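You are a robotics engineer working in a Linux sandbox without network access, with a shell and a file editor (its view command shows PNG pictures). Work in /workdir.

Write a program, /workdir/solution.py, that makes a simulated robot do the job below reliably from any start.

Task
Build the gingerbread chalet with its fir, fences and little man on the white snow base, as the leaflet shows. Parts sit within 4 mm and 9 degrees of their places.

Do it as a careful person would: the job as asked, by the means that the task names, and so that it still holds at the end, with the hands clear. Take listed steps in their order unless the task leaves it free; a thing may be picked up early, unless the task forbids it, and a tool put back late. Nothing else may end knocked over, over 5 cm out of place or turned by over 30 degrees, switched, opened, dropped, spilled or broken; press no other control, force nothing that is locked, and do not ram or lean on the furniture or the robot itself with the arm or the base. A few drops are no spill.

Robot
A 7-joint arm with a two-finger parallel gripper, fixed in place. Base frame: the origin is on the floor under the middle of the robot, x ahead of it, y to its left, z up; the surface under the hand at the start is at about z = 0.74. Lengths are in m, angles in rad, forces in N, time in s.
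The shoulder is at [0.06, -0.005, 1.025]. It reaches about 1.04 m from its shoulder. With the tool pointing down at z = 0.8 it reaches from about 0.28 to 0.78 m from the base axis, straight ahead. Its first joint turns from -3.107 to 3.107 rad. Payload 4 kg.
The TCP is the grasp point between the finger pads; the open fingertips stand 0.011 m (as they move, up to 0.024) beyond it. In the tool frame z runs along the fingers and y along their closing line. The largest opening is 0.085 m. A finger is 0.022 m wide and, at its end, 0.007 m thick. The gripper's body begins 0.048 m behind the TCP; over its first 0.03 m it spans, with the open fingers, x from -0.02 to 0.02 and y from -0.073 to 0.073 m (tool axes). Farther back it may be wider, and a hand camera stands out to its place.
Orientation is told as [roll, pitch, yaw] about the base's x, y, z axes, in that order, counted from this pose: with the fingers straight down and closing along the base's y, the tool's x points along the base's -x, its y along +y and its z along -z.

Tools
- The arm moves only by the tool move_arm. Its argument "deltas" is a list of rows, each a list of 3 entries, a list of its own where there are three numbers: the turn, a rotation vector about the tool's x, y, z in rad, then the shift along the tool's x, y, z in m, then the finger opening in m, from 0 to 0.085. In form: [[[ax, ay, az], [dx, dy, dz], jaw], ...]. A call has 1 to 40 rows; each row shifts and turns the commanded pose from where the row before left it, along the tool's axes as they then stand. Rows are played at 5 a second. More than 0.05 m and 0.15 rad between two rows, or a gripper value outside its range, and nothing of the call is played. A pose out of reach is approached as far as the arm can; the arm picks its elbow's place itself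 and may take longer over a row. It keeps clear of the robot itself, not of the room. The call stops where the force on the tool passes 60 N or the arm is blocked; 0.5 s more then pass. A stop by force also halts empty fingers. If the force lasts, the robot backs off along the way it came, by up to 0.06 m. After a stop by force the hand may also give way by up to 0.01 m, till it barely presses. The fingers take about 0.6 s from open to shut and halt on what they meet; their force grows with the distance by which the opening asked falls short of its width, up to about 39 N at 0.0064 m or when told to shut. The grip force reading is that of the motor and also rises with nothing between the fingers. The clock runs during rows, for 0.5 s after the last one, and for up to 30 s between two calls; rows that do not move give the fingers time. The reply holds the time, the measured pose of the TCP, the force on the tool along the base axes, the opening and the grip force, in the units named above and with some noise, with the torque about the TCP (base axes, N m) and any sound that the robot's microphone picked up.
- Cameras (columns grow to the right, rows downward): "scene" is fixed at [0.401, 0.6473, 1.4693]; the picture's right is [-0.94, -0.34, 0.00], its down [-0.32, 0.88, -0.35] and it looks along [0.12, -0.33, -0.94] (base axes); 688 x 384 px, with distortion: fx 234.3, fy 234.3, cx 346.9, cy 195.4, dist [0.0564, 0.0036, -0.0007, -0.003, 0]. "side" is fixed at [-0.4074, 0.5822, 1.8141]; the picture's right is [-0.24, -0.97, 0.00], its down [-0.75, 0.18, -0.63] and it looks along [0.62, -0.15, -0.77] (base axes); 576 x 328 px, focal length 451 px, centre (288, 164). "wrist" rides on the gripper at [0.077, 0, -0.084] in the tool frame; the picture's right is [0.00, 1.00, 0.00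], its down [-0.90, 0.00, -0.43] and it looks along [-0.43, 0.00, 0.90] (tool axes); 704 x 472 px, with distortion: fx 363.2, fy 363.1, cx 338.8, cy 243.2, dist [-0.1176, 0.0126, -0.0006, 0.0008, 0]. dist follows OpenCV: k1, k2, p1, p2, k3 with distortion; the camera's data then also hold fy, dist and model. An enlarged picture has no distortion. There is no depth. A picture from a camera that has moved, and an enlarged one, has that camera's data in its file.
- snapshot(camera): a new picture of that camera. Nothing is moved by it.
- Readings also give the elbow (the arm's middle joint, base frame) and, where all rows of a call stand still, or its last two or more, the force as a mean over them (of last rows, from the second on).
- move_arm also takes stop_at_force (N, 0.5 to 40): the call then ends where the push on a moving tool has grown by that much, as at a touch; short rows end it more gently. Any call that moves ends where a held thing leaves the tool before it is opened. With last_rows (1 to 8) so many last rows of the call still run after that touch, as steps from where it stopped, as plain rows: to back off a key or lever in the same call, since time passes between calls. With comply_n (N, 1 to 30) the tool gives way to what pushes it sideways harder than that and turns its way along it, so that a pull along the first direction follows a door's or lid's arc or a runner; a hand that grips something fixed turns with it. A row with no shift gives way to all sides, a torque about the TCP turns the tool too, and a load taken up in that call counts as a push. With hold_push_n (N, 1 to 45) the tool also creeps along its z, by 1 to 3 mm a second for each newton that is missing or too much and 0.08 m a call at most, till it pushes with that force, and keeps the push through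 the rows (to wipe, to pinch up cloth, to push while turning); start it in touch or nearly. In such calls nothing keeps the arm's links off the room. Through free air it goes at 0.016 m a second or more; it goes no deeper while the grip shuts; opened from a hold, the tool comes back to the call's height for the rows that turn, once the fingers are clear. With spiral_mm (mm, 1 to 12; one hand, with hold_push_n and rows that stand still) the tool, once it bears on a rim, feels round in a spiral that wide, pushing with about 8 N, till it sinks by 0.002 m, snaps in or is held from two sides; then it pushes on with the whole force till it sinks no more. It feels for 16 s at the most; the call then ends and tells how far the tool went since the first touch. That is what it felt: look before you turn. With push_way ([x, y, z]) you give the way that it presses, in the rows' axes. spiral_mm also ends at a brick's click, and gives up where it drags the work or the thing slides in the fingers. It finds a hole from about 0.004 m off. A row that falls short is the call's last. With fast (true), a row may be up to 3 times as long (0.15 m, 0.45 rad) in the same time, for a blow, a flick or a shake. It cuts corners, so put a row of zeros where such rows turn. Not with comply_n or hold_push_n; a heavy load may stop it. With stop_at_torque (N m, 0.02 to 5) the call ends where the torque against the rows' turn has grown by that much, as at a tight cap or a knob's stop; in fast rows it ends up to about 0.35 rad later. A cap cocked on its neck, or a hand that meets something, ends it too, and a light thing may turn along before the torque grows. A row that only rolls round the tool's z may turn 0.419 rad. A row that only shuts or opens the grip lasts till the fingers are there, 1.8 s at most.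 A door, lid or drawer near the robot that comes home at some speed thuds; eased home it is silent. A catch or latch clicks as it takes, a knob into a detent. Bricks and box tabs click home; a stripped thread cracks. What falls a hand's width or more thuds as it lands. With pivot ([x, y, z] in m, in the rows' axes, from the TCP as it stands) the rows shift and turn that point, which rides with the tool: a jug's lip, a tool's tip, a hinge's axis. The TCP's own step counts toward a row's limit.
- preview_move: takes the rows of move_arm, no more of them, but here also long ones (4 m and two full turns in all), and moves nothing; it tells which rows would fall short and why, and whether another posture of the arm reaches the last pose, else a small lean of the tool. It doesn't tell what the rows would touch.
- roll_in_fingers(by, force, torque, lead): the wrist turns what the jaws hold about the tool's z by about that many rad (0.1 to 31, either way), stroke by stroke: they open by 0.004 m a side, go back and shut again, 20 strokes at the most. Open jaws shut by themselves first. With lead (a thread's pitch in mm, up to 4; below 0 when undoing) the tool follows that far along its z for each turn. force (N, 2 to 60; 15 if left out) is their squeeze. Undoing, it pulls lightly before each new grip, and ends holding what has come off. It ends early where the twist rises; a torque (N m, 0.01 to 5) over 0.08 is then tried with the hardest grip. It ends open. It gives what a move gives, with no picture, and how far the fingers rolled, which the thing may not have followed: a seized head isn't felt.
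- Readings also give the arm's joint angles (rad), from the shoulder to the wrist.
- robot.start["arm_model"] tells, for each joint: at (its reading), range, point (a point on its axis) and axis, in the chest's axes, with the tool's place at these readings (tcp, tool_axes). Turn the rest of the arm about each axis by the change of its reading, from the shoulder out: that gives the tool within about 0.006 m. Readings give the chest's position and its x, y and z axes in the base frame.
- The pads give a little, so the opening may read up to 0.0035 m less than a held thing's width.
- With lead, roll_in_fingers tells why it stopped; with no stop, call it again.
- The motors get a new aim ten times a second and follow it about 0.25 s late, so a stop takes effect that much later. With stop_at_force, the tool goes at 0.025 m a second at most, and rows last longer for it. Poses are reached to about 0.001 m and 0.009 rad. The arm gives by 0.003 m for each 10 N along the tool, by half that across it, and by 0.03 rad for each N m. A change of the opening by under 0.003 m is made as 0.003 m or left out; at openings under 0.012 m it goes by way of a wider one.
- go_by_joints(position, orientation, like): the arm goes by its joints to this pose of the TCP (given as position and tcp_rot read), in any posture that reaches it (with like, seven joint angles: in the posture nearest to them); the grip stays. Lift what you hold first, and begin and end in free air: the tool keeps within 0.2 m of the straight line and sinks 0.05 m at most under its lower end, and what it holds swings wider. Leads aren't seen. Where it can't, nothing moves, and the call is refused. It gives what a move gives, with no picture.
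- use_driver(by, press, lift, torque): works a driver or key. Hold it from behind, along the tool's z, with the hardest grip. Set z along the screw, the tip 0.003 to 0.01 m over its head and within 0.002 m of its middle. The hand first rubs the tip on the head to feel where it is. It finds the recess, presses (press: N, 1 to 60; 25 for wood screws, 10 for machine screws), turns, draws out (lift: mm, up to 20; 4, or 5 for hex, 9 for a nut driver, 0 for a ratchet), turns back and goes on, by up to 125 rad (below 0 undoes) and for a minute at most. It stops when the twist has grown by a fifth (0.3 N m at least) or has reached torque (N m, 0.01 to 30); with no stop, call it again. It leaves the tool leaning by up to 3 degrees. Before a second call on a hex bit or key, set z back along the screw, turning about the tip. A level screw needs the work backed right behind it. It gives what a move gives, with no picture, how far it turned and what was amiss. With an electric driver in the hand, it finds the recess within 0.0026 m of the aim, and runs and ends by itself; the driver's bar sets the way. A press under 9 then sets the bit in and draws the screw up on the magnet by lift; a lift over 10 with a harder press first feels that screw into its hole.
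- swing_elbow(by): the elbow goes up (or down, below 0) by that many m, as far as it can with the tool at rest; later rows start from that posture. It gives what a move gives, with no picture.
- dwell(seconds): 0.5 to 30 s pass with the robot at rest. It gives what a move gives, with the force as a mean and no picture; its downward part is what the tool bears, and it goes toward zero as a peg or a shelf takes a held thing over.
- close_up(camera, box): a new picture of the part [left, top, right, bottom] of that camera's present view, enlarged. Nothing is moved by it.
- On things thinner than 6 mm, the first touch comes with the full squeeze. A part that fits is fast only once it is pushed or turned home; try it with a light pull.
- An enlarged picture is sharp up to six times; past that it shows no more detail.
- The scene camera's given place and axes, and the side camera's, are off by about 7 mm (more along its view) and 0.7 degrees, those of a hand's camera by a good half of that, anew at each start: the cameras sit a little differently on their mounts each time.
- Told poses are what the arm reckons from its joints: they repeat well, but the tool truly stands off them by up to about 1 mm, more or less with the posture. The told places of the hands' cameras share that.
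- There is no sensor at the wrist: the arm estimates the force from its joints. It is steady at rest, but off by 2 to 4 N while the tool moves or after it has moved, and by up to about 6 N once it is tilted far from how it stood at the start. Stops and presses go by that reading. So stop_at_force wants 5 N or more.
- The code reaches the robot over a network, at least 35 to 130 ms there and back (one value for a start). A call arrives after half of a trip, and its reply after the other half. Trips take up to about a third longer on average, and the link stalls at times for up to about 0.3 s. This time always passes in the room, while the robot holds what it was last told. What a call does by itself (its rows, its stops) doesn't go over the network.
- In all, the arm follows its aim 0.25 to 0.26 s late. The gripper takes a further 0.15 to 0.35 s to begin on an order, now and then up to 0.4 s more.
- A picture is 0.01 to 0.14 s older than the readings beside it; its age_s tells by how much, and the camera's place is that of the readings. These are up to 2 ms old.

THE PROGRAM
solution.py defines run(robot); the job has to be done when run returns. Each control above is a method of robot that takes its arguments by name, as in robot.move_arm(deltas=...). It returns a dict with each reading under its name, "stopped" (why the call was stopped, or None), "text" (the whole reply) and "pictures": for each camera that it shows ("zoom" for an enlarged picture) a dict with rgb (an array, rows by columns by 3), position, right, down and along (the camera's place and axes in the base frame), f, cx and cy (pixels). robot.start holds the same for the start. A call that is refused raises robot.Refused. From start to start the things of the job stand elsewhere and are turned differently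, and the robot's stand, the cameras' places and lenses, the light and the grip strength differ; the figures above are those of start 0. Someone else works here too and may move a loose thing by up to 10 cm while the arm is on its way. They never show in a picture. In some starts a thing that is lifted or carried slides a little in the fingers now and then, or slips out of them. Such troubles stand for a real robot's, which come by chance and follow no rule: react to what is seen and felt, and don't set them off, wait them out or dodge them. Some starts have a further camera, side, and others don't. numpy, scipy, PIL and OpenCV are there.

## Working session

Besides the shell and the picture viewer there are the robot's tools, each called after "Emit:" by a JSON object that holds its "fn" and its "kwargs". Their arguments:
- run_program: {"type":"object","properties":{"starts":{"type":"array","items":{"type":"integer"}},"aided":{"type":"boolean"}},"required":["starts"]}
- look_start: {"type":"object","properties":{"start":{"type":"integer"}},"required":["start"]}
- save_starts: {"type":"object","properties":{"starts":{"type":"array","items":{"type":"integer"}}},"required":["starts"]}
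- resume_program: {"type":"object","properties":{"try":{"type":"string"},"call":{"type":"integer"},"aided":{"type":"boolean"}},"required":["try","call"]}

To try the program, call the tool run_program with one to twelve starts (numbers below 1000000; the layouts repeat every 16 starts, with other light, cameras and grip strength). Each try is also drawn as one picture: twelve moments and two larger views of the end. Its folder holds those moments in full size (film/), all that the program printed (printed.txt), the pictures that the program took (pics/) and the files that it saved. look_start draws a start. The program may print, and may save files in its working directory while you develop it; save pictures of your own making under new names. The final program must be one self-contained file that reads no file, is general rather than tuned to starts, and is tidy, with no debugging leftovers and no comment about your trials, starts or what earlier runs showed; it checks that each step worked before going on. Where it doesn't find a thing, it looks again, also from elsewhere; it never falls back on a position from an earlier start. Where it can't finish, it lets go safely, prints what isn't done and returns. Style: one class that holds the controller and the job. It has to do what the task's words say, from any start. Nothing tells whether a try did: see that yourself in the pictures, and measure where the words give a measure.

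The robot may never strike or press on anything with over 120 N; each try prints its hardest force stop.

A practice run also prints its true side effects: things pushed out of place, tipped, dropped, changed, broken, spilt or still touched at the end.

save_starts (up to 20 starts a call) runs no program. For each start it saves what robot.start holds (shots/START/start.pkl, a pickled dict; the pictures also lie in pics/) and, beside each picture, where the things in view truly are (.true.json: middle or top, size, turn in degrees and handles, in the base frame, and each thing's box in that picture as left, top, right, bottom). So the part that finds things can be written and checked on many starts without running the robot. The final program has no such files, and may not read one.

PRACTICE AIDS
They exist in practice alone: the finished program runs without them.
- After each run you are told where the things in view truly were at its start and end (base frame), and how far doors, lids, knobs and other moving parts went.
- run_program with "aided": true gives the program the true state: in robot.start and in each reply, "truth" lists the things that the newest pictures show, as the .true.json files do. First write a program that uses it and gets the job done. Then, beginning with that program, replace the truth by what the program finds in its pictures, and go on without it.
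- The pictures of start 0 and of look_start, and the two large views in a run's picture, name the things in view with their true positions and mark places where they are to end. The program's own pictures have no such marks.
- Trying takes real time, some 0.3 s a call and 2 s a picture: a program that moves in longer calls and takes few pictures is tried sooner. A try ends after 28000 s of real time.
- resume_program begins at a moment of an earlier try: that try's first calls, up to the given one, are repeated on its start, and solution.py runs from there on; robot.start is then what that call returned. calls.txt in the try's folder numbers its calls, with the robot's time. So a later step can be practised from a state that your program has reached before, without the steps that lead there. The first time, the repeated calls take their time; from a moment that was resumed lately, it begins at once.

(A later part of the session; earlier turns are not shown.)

View /workdir/v/a.jpg

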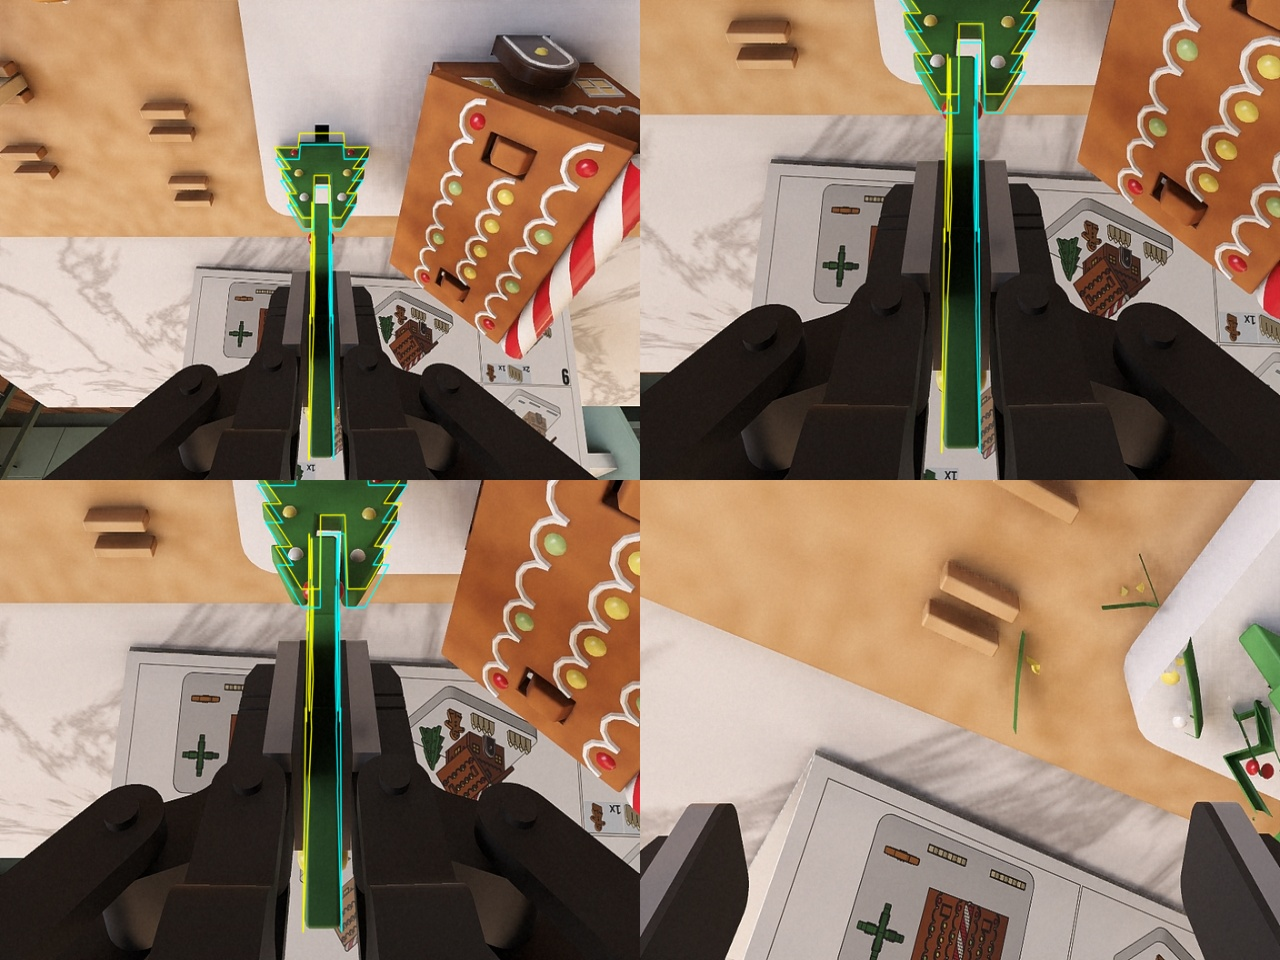

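```bash
cd /workdir && for s in 24 26 29 32 35; do grep -B5 "PICK -> False" runs/033_start$s/log.txt | grep -vE "BRING|FIND" | cut -c1-170 | tail -4; done; for s in 28 31 34; do echo == $s; grep -E "PUT|went_in|watch|grasp| mv |FIND" runs/033_start$s/log.txt | grep -B9 -A3 "PUT -> False" | cut -c1-110; done
```

```text
  493   filled 0.63
  493 PICK c324 roof [10 62 0] [-0.64 -0.77 0.00] [0.77 -0.64 0.00] cost 5.16 False real 847
  509 fit114 L[58] roof 0.41/183 [0.00 -0.00 -0.39][3 3 0]
  509 PICK -> False
 1175 PICK c806 man [0 59 0] [0.00 -1.00 0.00] [1.00 0.00 -0.00] cost 0.01 True real 1820
 1188 fit234 L[116] man 0.54/68 [1.36 -0.02 -0.75][1 1 0]
 1188   filled 0.19
 1188 PICK -> False
  459   filled 0.76
  459 PICK c298 roof [10 62 0] [-0.64 -0.77 0.00] [0.77 -0.64 0.00] cost 5.08 False real 790
  473 fit110 L[56] roof 0.39/202 [-0.00 -0.00 -0.51][3 -1 0]
  473 PICK -> False
  481   filled 0.71
  481 PICK c319 roof [10 62 0] [-0.64 -0.77 0.00] [0.77 -0.64 0.00] cost 5.17 False real 850
  497 fit111 L[56] roof 0.46/176 [0.48 -0.01 -0.80][5 -2 0]
  497 PICK -> False
  488   filled 0.75
  488 PICK c334 roof [10 62 0] [-0.64 -0.77 0.00] [0.77 -0.64 0.00] cost 5.77 False real 865
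  500 fit109 L[56] roof 0.45/191 [-0.05 0.00 -0.81][6 1 0]
  500 PICK -> False
== 28
  168  grasp True 10.1/1.9 10.1/0.8 10.1/1.2 9.5/5.2 9.5/5.6 9.5/5.7 9.5/4.7
  170 PUT c123 gable True
  177  watch [0.12 -0.10 0.08][-0 -1 4] F [0.7 0.7 -0.8] 9.5/4.7
  182  watch [-0.31 -0.05 0.13][-1 -1 -4] F [0.8 -0.8 -0.6] 9.5/4.9
  184  watch [-0.46 0.04 0.09][-1 -0 -6] F [1.6 -0.5 0.1] 9.5/5.0
  194  watch [1.23 0.39 -0.11][1 -1 16] F [-0.1 1.1 -0.3] 9.5/5.1
  194  went_in True [0.73 9.33 -0.82][4 0 17]
  196  watch [1.70 1.83 0.06][-1 0 25] F [-0.2 0.5 -0.6] 9.5/4.6
  196  went_in False [1.79 3.26 -0.28][-2 2 24]
  198 PUT -> False
  198 PUT c139 gable True
  201  watch [-1.20 -0.49 0.03][0 1 -16] F [0.6 1.7 -1.1] 9.5/5.3
  206  watch [-0.69 -0.31 -0.00][-0 -0 -9] F [-0.7 0.4 -1.0] 9.5/5.0
  208  watch [-0.29 0.33 0.06][-1 0 -3] F [-0.2 0.8 -0.2] 9.5/4.7
  218  watch [1.48 -0.47 -0.20][3 -1 20] F [1.0 0.9 -0.1] 9.5/5.7
  218  went_in True [1.33 8.30 -0.28][5 3 21]
  220  watch [3.02 2.34 -0.13][3 -0 45] F [-0.6 0.5 2.4] 9.5/4.9
  220  went_in False [3.26 4.06 -0.08][5 5 51]
  222 PUT -> False
  222 PUT c155 gable False
  229  watch [-2.12 -4.43 -0.10][0 1 -38] F [0.1 0.9 -0.8] 9.5/4.8
  235  watch [-0.09 0.11 0.06][-1 -1 -1] F [-0.8 0.4 -0.5] 9.5/5.3
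== 31
  133  grasp True 10.0/0.7 9.6/4.5 9.6/4.8 9.6/4.3 9.6/4.5
  135 PUT c95 gable True
  139  watch [0.40 -0.07 0.06][-0 -0 2] F [0.0 0.2 -1.1] 9.6/5.0
  144  watch [0.45 -0.25 -0.02][-1 -0 7] F [0.9 0.1 -0.8] 9.6/4.7
  146  watch [0.03 -0.01 0.00][-0 -0 0] F [-1.2 0.2 -2.4] 9.6/4.7
  158  watch [-0.47 -0.81 0.14][-2 1 -7] F [0.5 -0.4 -1.4] 9.6/4.7
  158  went_in True [-0.12 7.65 -0.41][-3 -0 -5]
  159  watch [-8.95 2.34 0.27][-4 -0 -131] F [2.0 -2.9 3.4] 9.6/5.4
  159  went_in False [-6.98 5.17 -0.18][-4 -2 -130]
  161 PUT -> False
  161 PUT c113 gable True
  165  watch [-0.64 0.23 -0.08][1 0 -10] F [-0.7 -0.8 -0.6] 9.6/3.7
  170  watch [0.16 0.08 -0.04][1 0 2] F [-1.3 -0.8 -0.5] 9.6/4.8
--
  923  grasp True 56.0/1.9 56.0/1.7 56.0/1.6 56.0/1.9 56.0/2.5 56.0/2.6 56.0/2.9 56.0/2.5
  924 PUT c588 fence True
  930  watch [-0.16 -0.27 -0.19][17 1 2] F [0.9 0.3 -1.2] 56.0/2.3
  936  watch [0.03 -0.04 0.23][-8 -0 1] F [-0.4 1.5 -0.1] 56.0/2.4
  937  watch [0.01 -0.08 -0.28][12 0 -0] F [-0.5 0.9 -0.5] 56.0/2.4
  948  watch [-0.02 0.49 -0.49][18 2 -2] F [-1.3 -0.5 0.4] 56.0/2.6
  948  went_in True [-0.72 10.15 -0.46][15 4 -6]
  949  mv c604 False [407.3 424.7 812.1] err [1.1 0.7 4.3][4 5 -2] F [0.2 0.3 4.7] gap 57.2 7.3 {'stop_at_forc
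  949  went_in False [0.13 4.75 -1.42][5 2 -4]
  951 PUT -> False
  951 PUT c605 fence True
  952  mv c606 False [405.5 424.0 948.8] err [-1.9 -0.7 -4.3][-3 -4 0] F [0.4 1.2 -1.9] gap 57.2 5.6 {}
  952 PUT -> False
  952 PUT c606 fence False
  959  watch [-0.33 3.32 0.47][-13 0 -2] F [-0.6 1.5 -1.4] 57.2/5.2
  965  watch [0.01 0.08 -0.02][1 -1 -0] F [0.7 1.1 -0.8] 57.2/5.4
== 34
  327  watch [-0.01 -0.07 -0.03][-0 -0 -0] F [0.5 -2.5 0.4] 9.7/4.7
  330  watch [0.05 0.01 0.00][0 -0 1] F [0.5 -2.4 -0.6] 9.7/4.8
  330  went_in True [0.48 84.01 -0.48][0 0 4]
  334  watch [-0.02 -0.00 0.02][0 -0 -1] F [-0.1 -2.0 -0.4] 9.7/4.5
  334  went_in True [0.60 68.50 -0.08][0 0 3]
  342  watch [-0.22 -0.22 0.03][0 -2 -7] F [0.4 -1.5 0.5] 9.7/4.6
  342  went_in True [-0.59 8.48 -0.17][-0 -0 -8]
  343  watch [0.34 1.18 -0.15][-1 -0 9] F [0.2 -0.6 0.4] 9.7/4.9
  343  went_in False [0.08 1.47 -0.39][-3 -1 10]
  348 PUT -> False
  348 PUT c239 wall True
  350  watch [-0.22 -0.79 0.14][-3 3 -6] F [0.4 -1.8 -0.3] 9.7/4.3
  353  watch [-0.02 0.01 0.09][-1 0 -0] F [0.0 -1.8 0.5] 9.7/4.8
```

```bash
cd /workdir && ls && cat mk.py && wc -l src/*.py && cat src/a_geo.py
```

```text
a.txt
a1.txt
a2.txt
cal14.npy
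cal14b.npy
cal_multi.pk
calib0.py
calib1.py
calib2.py
calib3.py
f0.txt
f1.txt
fing1.py
layouts.py
lib0.py
m1.py
m2.py
main.py
main_t.py
meas.py
mk.py
mont.py
n2.txt
n3.txt
n4.txt
new13.txt
off.py
old13.txt
pics
prof
rect1.py
runs
sc.py
scan.py
shots
show.py
slides.py
sol_030.py
sol_033.py
solution.py
src
src_bak3
src_bak5
src_bak6
src_bak7
src_bak8
src_bak9
start0
t1.py
t10.py
t11.py
t12.py
t13.py
t14.py
t15.py
t16.py
t17.py
t18.py
t19.py
t2.py
t20.py
t21.py
t22.py
t23.py
t24.py
t25.py
t26.py
t27.py
t28.py
t29.py
t3.py
t30.py
t31.py
t32.py
t33.py
t34.py
t35.py
t36.py
t4.py
t5.py
t6.py
t7.py
t8.py
t9.py
tcol.py
tplan.py
truth.py
tspot.py
v
import sys
main=''.join(open('src/'+f).read() for f in ('a_geo.py','b_cls.py','c_job.py'))
open('main.py','w').write(main)
extra=''.join(open('src/'+f+'.py').read() for f in sys.argv[1:])
open('solution.py','w').write(main+extra)
  394 src/a_geo.py
  588 src/b_cls.py
  516 src/c_job.py
  112 src/dev.py
   28 src/drop.py
    7 src/exp1.py
   14 src/exp2.py
 1659 total
"""Builds the gingerbread chalet on the snow base.

Every thing is modelled as a prism. The prisms' outlines are fitted to the edges in the wrist
camera's pictures, and the same prisms keep the hand clear of what stands around.
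Lengths are in mm, angles in rad, and poses are 4 x 4 matrices.
"""
from functools import lru_cache
from itertools import cycle, product
from types import SimpleNamespace as Record

import cv2
import numpy as np
from scipy.ndimage import gaussian_filter1d
from scipy.optimize import least_squares
from scipy.spatial.transform import Rotation


# ---------------------------------------------------------------------------------- geometry

def pose(at=(0, 0, 0), turn=(0, 0, 0)):
    """The pose with this origin and this rotation vector."""
    result = np.eye(4)
    result[:3, :3] = cv2.Rodrigues(np.array(turn, float))[0]
    result[:3, 3] = at
    return result


def frame(x, y, z, at=(0, 0, 0)):
    """The pose with these axes and this origin."""
    result = np.eye(4)
    result[:3] = np.column_stack([x, y, z, at])
    return result


def inverse(a):
    return frame(*a[:3, :3], at=-a[:3, 3] @ a[:3, :3])


def carry(a, points):
    """Points given in a pose's own axes, in the axes that the pose is given in."""
    return np.asarray(points) @ a[:3, :3].T + a[:3, 3]


def shifted(a, by):
    return pose(by) @ a


def difference(a, b):
    """The shift and the turn that lead from pose a to pose b, in a's axes."""
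    step = inverse(a) @ b
    return np.r_[step[:3, 3], Rotation.from_matrix(step[:3, :3]).as_rotvec()]


def between(a, b, share):
    """The pose that lies this share of the way from a to b."""
    step = difference(a, b) * share
    return a @ pose(step[:3], step[3:])


def unit(v):
    return v / (np.linalg.norm(v, axis=-1, keepdims=True) + 1e-12)


def dot(a, b):
    return (a * b).sum(-1)


def rectangle(width, height, x=0.0, y=0.0):
    return [(x + i * width / 2, y + j * height / 2) for i, j in ((-1, -1), (1, -1), (1, 1), (-1, 1))]


def arc(x, y, radius, first, last, count):
    angles = np.radians(np.linspace(first, last, count))
    return [(x + radius * np.cos(a), y + radius * np.sin(a)) for a in angles]


def mirrored(half):
    """A whole outline from its right half."""
    return list(half) + [(-x, y) for x, y in half[::-1] if x > 1e-6]


def prism(loops, low, high, bevel=0.0, spacing=2.0, marks=()):
    """An outline in x and y (the first loop, less the others), drawn out along z.

    It holds samples of its edges, each with its direction and the normals of its two faces, and samples of the
    round marks on its faces, each given by a point, a direction, a radius and a colour.
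    """
    loops = [np.array(loop, float) for loop in loops]
    starts, ends, samples = [], [], []
    for k, loop in enumerate(loops):
        depth = sum(cv2.pointPolygonTest(np.float32(other), tuple(loop[0]), False) > 0
                    for j, other in enumerate(loops) if j != k)
        if (cv2.contourArea(np.float32(loop), True) > 0) == bool(depth % 2):
            loop = loop[::-1]
        starts.append(loop)
        ends.append(np.roll(loop, -1, 0))
        sides = np.c_[ends[-1] - loop, np.zeros(len(loop))]
        normals = unit(np.cross(sides, (0, 0, 1)))
        for corner, side, normal, before in zip(loop, sides, normals, np.roll(normals, 1, 0)):
            edges = [((*corner, z), side, (0, 0, cap)) for z, cap in ((low, -1), (high, 1))]
            if np.cross(before, normal)[2] > 0:
                edges.append(((*corner, low), np.array([0, 0, high - low]), before))
            for start, along, other in edges:
                count = max(1, round(np.linalg.norm(along) / spacing))
                share = (np.arange(count)[:, None] + 0.5) / count
                facts = np.r_[unit(along), normal, other, k > 0 and other[2] == 1, np.zeros(4)]
                samples.append(np.c_[start + share * along, np.tile(facts, (count, 1))])
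    for (point, along, radius, colour), way in product(marks, (-1, 1)):
        samples.append(np.r_[point, np.multiply(along, way), np.zeros(7), radius, colour])
    starts, samples = np.vstack(starts), np.vstack(samples)
    corners = np.vstack([np.c_[starts, np.full(len(starts), z)] for z in (low, high)])
    return Record(loops=loops, starts=starts, sides=np.vstack(ends) - starts, bevel=bevel, corners=corners,
                  low=corners.min(0), high=corners.max(0), middle=(corners.min(0) + corners.max(0)) / 2,
                  points=samples[:, :3], along=samples[:, 3:6], faces=(samples[:, 6:9], samples[:, 9:12]),
                  hole_rim=samples[:, 12] > 0, radius=samples[:, 13], tone=samples[:, 14:] + 12,
                  cloud=np.vstack([samples[samples[:, 13] == 0, :3], corners]))


def covers(shape, points):
    """Which of the points lie within the prism's outline."""
    offset = points[:, None, :2] - shape.starts
    crossing = (offset[..., 1] < 0) != (offset[..., 1] < shape.sides[:, 1])
    left = offset[..., 0] * shape.sides[:, 1] < offset[..., 1] * shape.sides[:, 0]
    return (crossing & (left == (shape.sides[:, 1] > 0))).sum(1) % 2 == 1


def nearest(shape, points, limit):
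    """The least distance of the points from the prism (below 0 inside), up to the limit."""
    points = points[((points > shape.low - limit) & (points < shape.high + limit)).all(1)]
    if not len(points):
        return limit
    offset = points[:, None, :2] - shape.starts
    share = np.clip(dot(offset, shape.sides) / dot(shape.sides, shape.sides), 0, 1)
    across = np.linalg.norm(offset - share[..., None] * shape.sides, axis=2).min(1)
    across[covers(shape, points)] *= -1
    along = np.maximum(shape.low[2] - points[:, 2], points[:, 2] - shape.high[2])
    outside = np.hypot(np.maximum(across, 0), np.maximum(along, 0))
    return min(limit, (outside + np.minimum(np.maximum(across, along), 0)).min())


def clearance(movers, others, limit=12.0):
    """The least distance between two groups of bodies, up to the limit."""
    for bodies, targets in ((movers, others), (others, movers)):
        cloud = np.vstack([carry(body.pose, body.shape.cloud) for body in bodies])
        corners = np.vstack([carry(body.pose, body.shape.corners) for body in targets])
        cloud = cloud[((cloud > corners.min(0) - limit) & (cloud < corners.max(0) + limit)).all(1)]
        for body in targets:
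            limit = nearest(body.shape, carry(inverse(body.pose), cloud), limit)
            if limit <= 0:
                return limit
    return limit


def first_hits(bodies, eye, rays):
    """For each ray from the eye, the number of the first body that it meets (or -1), and how far off."""
    which, distance = np.full(len(rays), -1), np.full(len(rays), np.inf)
    for k, body in enumerate(bodies):
        shape, origin = body.shape, carry(inverse(body.pose), eye)
        local = rays @ body.pose[:3, :3] + 1e-9
        bounds = np.stack([(shape.low - origin) / local, (shape.high - origin) / local])
        enter, leave = bounds.min(0), bounds.max(0)
        near = np.flatnonzero((enter.max(1) < leave.min(1)) & (leave.min(1) > 0))
        if not len(near):
            continue
        way, enter, leave = local[near], enter[near, 2], leave[near, 2]
        offset = shape.starts - origin[:2]
        slant = way[:, :1] * shape.sides[:, 1] - way[:, 1:2] * shape.sides[:, 0] + 1e-12
        far = (offset[:, 0] * shape.sides[:, 1] - offset[:, 1] * shape.sides[:, 0]) / slant
        share = (offset[:, 0] * way[:, 1:2] - offset[:, 1] * way[:, :1]) / slant
        met = (share >= 0) & (share <= 1) & (far > np.maximum(enter, 0)[:, None]) & (far < leave[:, None])
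        far = np.where(met, far, np.inf).min(1)
        far = np.where((enter > 0) & covers(shape, origin + enter[:, None] * way), enter, far)
        nearer = far < distance[near]
        which[near[nearer]], distance[near[nearer]] = k, far[nearer]
    return which, distance


def project(view, points):
    """Pixel coordinates of points in a camera's view."""
    local = carry(inverse(view.pose), points)
    flat = local[..., :2] / np.maximum(local[..., 2:], 1.0)
    radius = np.minimum(dot(flat, flat), 4.0)[..., None]
    return view.centre + view.focal * flat * (1 + view.bend[0] * radius + view.bend[1] * radius ** 2)


def in_picture(view, pixels, margin=1):
    return ((pixels >= margin) & (pixels <= view.size - 1 - margin)).all(-1)


def tint(rgb):
    """Colours as two ratios and a brightness; shade changes the ratios but little."""
    red, green, blue = np.log(np.maximum(rgb, 0) + 12.0).reshape(-1, 3).T
    return np.c_[red - green, green - blue, 0.25 * green]


def sample(image, pixels):
    return cv2.remap(image, pixels.astype(np.float32), None, cv2.INTER_LINEAR, borderMode=cv2.BORDER_REPLICATE)


# ----------------------------------------------------------------------------------- the kit
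# A flat part's own axes: x across it, y up from the middle of its foot, z out of its front.
# The base's and the board's axes: z up from the middle of the top, the front towards -y.

UP = np.array([0.0, 0.0, 1.0])
UPRIGHT = pose(turn=(np.pi / 2, 0, 0))
ABOUT_FACE = pose(turn=(0, np.pi, 0))
TABLE_HEIGHT, BOARD_THICKNESS, BASE_THICKNESS, SLOT_DEPTH, RAIL_HEIGHT = 740.0, 12.0, 26.0, 12.0, 8.0
GABLE_HEIGHT, ROOF_WIDTH, CANDY_RADIUS = 107.0, 78.0, 6.5

COLOURS = dict(ginger=(140, 78, 42), man=(160, 114, 58), board=(165, 135, 100), rail=(150, 116, 82),
               cream=(160, 146, 122), green=(72, 110, 55), chocolate=(48, 34, 26), candy=(160, 100, 106),
               snow=(183, 185, 189), slot=(30, 45, 65), marble=(172, 170, 168))

FIR_SIDE = [(15, 0), (15, 16), (30.6, 16), (19, 37), (25.5, 37), (14.1, 58), (19.6, 58)]
PICKETS = [corner for x in (21, 7) for corner in
           ((x + 5.4, 30.3), (x + 5.4, 35.8), (x, 41.3), (x - 5.4, 35.8), (x - 5.4, 30.3))]
OUTLINES = dict(
    gable=[mirrored([(45, 0), (45, 62), (30, 77), (35.3, 82), (36.8, 87), (29.3, 94), (24.6, 92.6),
                     (19.4, 87.6), (0, GABLE_HEIGHT)])],
    wall=[rectangle(68, 58, y=29)],
    door=[mirrored([(14, 0)] + arc(0, 40, 14, 0, 90, 7))],
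    roof=[rectangle(116, ROOF_WIDTH, y=39), rectangle(13, 19, -40, 43), rectangle(13, 19, 40, 43)],
    lower_fir=[mirrored(FIR_SIDE + [(10.2, 76), (4.4, 76), (4.4, 43)])],
    upper_fir=[mirrored([(4.4, 44), (4.4, 0)] + FIR_SIDE + [(0, 94)])],
    fence=[mirrored([(28, 0), (28, 30.3)] + PICKETS)],
    man=[mirrored([(15, 0), (15, 16), (17, 19), (9.6, 37.7), (10.3, 42.2), (21, 39.3), (24, 42.4), (23, 47)]
                  + arc(0, 60.5, 10.3, -56, 90, 7))],
)
RED, YELLOW, LIME, BROWN, WHITE = (165, 35, 40), (185, 160, 70), (130, 140, 82), (105, 62, 36), COLOURS["snow"]
BAUBLES = [((side * x, y, face * 4.6), UP, 2.2, colour) for side, face in product((-1, 1), repeat=2)
           for x, y, colour in ((17.7, 23, RED), (14.3, 42.5, YELLOW), (10.2, 62, WHITE))]
ICING = ([((side * 10.4, y), (0, 1, 0), 0.8, WHITE) for side in (-1, 1) for y in range(16, 40, 4)]
         + [((10.3 * x, 40 + 10.3 * y), (-y, x, 0), 0.8, WHITE) for x, y in arc(0, 0, 1, 10, 170, 9)]
         + [((0, 34.3), (x, y, 0), 2.75, YELLOW) for x, y in arc(0, 0, 1, 0, 135, 4)])
SWEETS = [((side * x, y, 4.3), along, 3.2, colour) for side in (-1, 1) for along in np.eye(3)[:2]
          for x, y, colour in ((48, 69, RED), (48, 27, RED), (16, 69, LIME), (16, 27, LIME),
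                               (8, 49, YELLOW), (24, 49, YELLOW))]
STRIPES = [((x, y, z), (0, 1, 0) if y > 15 else (1, 0, 0), 0.55, BROWN)
           for x, y, z in product((-14, 0, 14), (14.2, 18, 23, 28), (-4.3, 4.3))]
MARKS = dict(door=[((*point, z), *rest) for point, *rest in ICING for z in (-4.3, 4.3)],
             roof=SWEETS, lower_fir=BAUBLES, upper_fir=BAUBLES, fence=STRIPES)
SHAPES = {kind: prism(loops, -half, half, 1.5, marks=MARKS.get(kind, ())) for kind, loops in OUTLINES.items()
          for half in [5 if kind in ("gable", "wall") else 4]}
SHAPES["candy"] = prism([arc(0, 0, CANDY_RADIUS, 0, 337.5, 16)], -55, 55, spacing=4)

CROSS = [(78 + x, 35 + y) for x, y in mirrored([(4.4, -15.4), (4.4, -4.4), (15.4, -4.4), (15.4, 4.4),
                                                (4.4, 4.4), (4.4, 15.4)])]
BASE_RIM = [corner for k, (x, y) in enumerate(((1, 1), (-1, 1), (-1, -1), (1, -1)))
            for corner in arc(100 * x, 70 * y, 20, 90 * k, 90 * k + 90, 5)]
BASE = prism([BASE_RIM, rectangle(90.8, 90.8, -30, 30), rectangle(69.2, 69.2, -30, 30), CROSS,
              rectangle(28.8, 8.8, -30, -23.5), rectangle(56.8, 8.8, -78, -70), rectangle(56.8, 8.8, 18, -70),
              rectangle(30.8, 8.8, 78, -50)], -BASE_THICKNESS, 0, bevel=1.5)
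SLOT_FLOOR = prism([rectangle(220, 156)], -SLOT_DEPTH, -0.3, spacing=30)
BOARD = prism([rectangle(778, 299)], -BOARD_THICKNESS, 0, bevel=1.5, spacing=8)
TABLE = prism([rectangle(3000, 3000)], TABLE_HEIGHT - 50, TABLE_HEIGHT, spacing=3000)
LEAFLET_ROOM = prism([[(152, -12), (700, -12), (700, 268), (264, 268)]], -400, 330, spacing=10)
SIDEWAYS = frame((0, 1, 0), (0, 0, 1), (1, 0, 0))


def in_slot(x, y, heading=0.0):
    """The place of a part that stands in one of the base's slots."""
    return pose((x, y, -SLOT_DEPTH), (0, 0, heading)) @ UPRIGHT


def on_slope(heading):
    """The place of a roof that hangs on the gables' pegs."""
    ridge = pose((-30, 30, GABLE_HEIGHT - SLOT_DEPTH), (0, 0, heading))
    return ridge @ pose(turn=(np.pi / 4, 0, 0)) @ pose((0, -ROOF_WIDTH - 1, 4))


ON_RIDGE = pose((-30, 30, GABLE_HEIGHT - SLOT_DEPTH + 7.5)) @ UPRIGHT

# The leaflet's steps: the kind of part, its colour, its stands on the board, its places on the base.
STEPS = (
    ("gable", "ginger", ((-200, 40), (-200, 95)), (in_slot(-30, 70), in_slot(-30, -10))),
    ("wall", "ginger", ((-200, -15), (-200, -70)), (in_slot(-70, 30, -np.pi / 2), in_slot(10, 30, np.pi / 2))),
    ("door", "chocolate", ((300, 70),), (in_slot(-30, -23.5),)),
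    ("roof", "ginger", ((-320, 20), (-320, 80)), (on_slope(-np.pi / 2), on_slope(np.pi / 2))),
    ("candy", "candy", ((-320, -50),), (ON_RIDGE,)),
    ("lower_fir", "green", ((185, 40),), (in_slot(78, 35),)),
    ("upper_fir", "green", ((185, 95),), (in_slot(78, 35, np.pi / 2),)),
    ("fence", "cream", ((300, -40), (300, 15)), (in_slot(-78, -70), in_slot(18, -70))),
    ("man", "man", ((185, -45),), (in_slot(78, -50),)),
)
TWO_FACED = ("gable", "wall", "candy", "lower_fir", "upper_fir")
RESTS_ON = dict(roof="gable", candy="roof", upper_fir="lower_fir")

# Grips by the faces: a cost, the spot (x, y) between the pads, how far past it the fingertips may reach.
FACE_GRIPS = dict(
    gable=((0, (0, 80), (18, 12)), (2, (-33, 52), (10, 4)), (2, (33, 52), (10, 4))),
    wall=((0, (0, 44), (16, 10)), (2, (-22, 44), (10, 4)), (2, (22, 44), (10, 4))),
    roof=((0, (0, 50), (10, 0)),),
    lower_fir=((0, (0, 54), (16, 10, 4)),),
    upper_fir=((0, (0, 84), (5, 3)), (0.3, (-18, 50), (12, 4)), (0.3, (18, 50), (12, 4))),
    fence=((0, (0, 30), (10, 7, 4)),),
    man=((0, (0, 48), (14, 8)),),
)
# Grips by the side edges: a cost, the spot (y, z), the width there, how far past it the fingertips may reach.
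EDGE_GRIPS = dict(
    door=((0, (34, 4), 28, (10, 6, 3)), (0.2, (34, 7), 28, (10, 6, 3))),
    fence=((0.3, (29, 0), 56, (9, 6, 3)),),
)
# Grips by the side edges of a part that lies flat: the spot (y) and the width there.
FLAT_GRIPS = dict(gable=(87, 73.0), wall=(31, 68), door=(29, 28), lower_fir=(37.5, 50.0), upper_fir=(37.5, 50.0),
                  fence=(22, 56), man=(43, 47.5))
# How far a held part may be off in the fingers (across, down, turned): once picked, and from look to look.
FIRST_PLAY, PLAY = (1.2, 0.7, 0.015), (0.25, 1.5, 0.025)
CHART_STEP = 4  # pixels
BACK_OFF, HOVER, TAKING_ROOM, LEAVING_ROOM = 55.0, 20.0, 14.0, 9.0


def gate(height, corner=(0, 0, 0), tilt=0.0, lean=0.0, wall=1, faces=(1, -1), beside=0.0, room=1.2):
    """A tight spot on a part's way down, met at this height over its seat, and passed with one corner ahead.

    The part is tilted in its plane and leant out of it, so that the corner dips in with some room; it is then
    drawn against the walls and set upright. The end wall lies outward of the corner (wall 1) or inward (-1).
    The part may lean towards the given faces, and is kept beside its line by the given distance.
    """
    return Record(height=height, corner=np.array(corner, float), tilt=tilt, lean=lean, wall=wall, faces=faces,
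                  beside=beside, room=room)


def spot_at(seat, stance=np.eye(4), gates=(), risk=0.0, place=None, drop=0.0):
    """Where a part can be: a seat (y leads out of it), the part's stance in the seat's axes, the gates on the way in.

    A spot on the base has its place in the base's axes. The drop tells how far over its seat the part is let go.
    """
    return Record(seat=seat, stance=stance, gates=gates, risk=risk, place=place, drop=drop)


GATES = dict(
    gable=[gate(SLOT_DEPTH, (45, 0, 5), 0.04, 0.26)],
    wall=[gate(88), gate(72), gate(SLOT_DEPTH, (0, 0, 5), lean=0.26)],
    door=[gate(SLOT_DEPTH, (14, 0, 4), 0.12, 0.3, faces=(1,))],
    roof=[gate(11.5, beside=-1.2)],
    candy=[],
    lower_fir=[gate(SLOT_DEPTH, (15, 0, 4), 0.11, 0.3)],
    upper_fir=[gate(76, (4.4, 0, 0), 0.4, wall=-1, beside=3, room=1.8), gate(70, beside=3),
               gate(32, (0, 44, 4), lean=0.28), gate(SLOT_DEPTH, (15, 0, 0), 0.06)],
    fence=[gate(SLOT_DEPTH, (28, 0, 4), 0.06, 0.3)],
    man=[gate(SLOT_DEPTH, (15, 0, 4), 0.11, 0.3)],
)


# ---------------------------------------------------------------------------------- the hand

TOOL_DOWN = np.diag([-1.0, 1.0, -1.0])
WIDEST, PAD_LENGTH = 85.0, 37.5
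LENGTHWISE = frame((1, 0, 0), (0, 0, 1), (0, -1, 0))
HAND_BODY = (
    (prism([mirrored([(20, -48), (40, -80), (40, -93)])], -20, 20, spacing=4), SIDEWAYS),
    (prism([arc(0, 0, 40, 0, 330, 12)], -250, -92, spacing=8), np.eye(4)),
    (prism([arc(0, 0, 52, 0, 315, 8)], -360, -250, spacing=12), np.eye(4)),
    (prism([[(35, -128), (35, -115), (62, -100), (58, -90), (88, -76), (100, -104)]], -15, 15, spacing=4),
     LENGTHWISE),
    (prism([rectangle(47, 100, x=58.5)], -172, -132, spacing=6), np.eye(4)),
    (prism([rectangle(23, 32, x=-43.5)], -126, -80, spacing=4), np.eye(4)),
)


def fingertip(gap):
    """How far the fingertips stand beyond the TCP at this opening."""
    return np.sqrt(57.1 ** 2 - (gap / 2 - 4.9) ** 2) - 32


def pad_corner(tilt):
    """How much lower than the middle of its tip a pad reaches when it is tilted in its plane."""
    return max(7.5 * abs(np.sin(tilt)), 11 * abs(np.sin(tilt)) - 3.5 * np.cos(tilt))


@lru_cache(maxsize=None)
def finger_shapes(gap):
    """The pads, the fingers' backs and their linkages at this opening, with their poses in the tool's axes."""
    half, tip, shut = gap / 2, fingertip(gap), 1 - gap / WIDEST
    out, back = 62 - 7 * shut, -88 + 26 * shut
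    pad = prism([mirrored([(7.5, tip), (11, tip - 3.5), (11, tip - PAD_LENGTH)])], half, half + 7)
    finger = prism([[(half + 7, tip - 6), (half + 13, tip - 10), (half + 14, tip - 38), (half + 7, tip - 38)]], -8, 8)
    linkage = prism([[(half + 1.5, tip - 39), (half + 14, tip - 37), (half + 30, tip - 43), (half + 34, tip - 52),
                      (out + 8, back), (out, back - 9), (8, -90), (8, -72)]], -20, 20, spacing=3)
    return [(shape, pose(turn=(0, 0, turn)) @ axes) for turn in (0, np.pi)
            for shape, axes in ((pad, LENGTHWISE), (finger, SIDEWAYS), (linkage, SIDEWAYS))]


def solid(shape, where, colour=None):
    """A body: a prism at a pose."""
    return Record(shape=shape, pose=where, colour=colour)


def hand(tool, gap, whole=True):
    """The hand's bodies at this pose and opening; only the fingers and the palm unless whole."""
    shapes = finger_shapes(int(round(gap))) + list(HAND_BODY if whole else HAND_BODY[:1])
    return [solid(shape, tool @ where) for shape, where in shapes]
```

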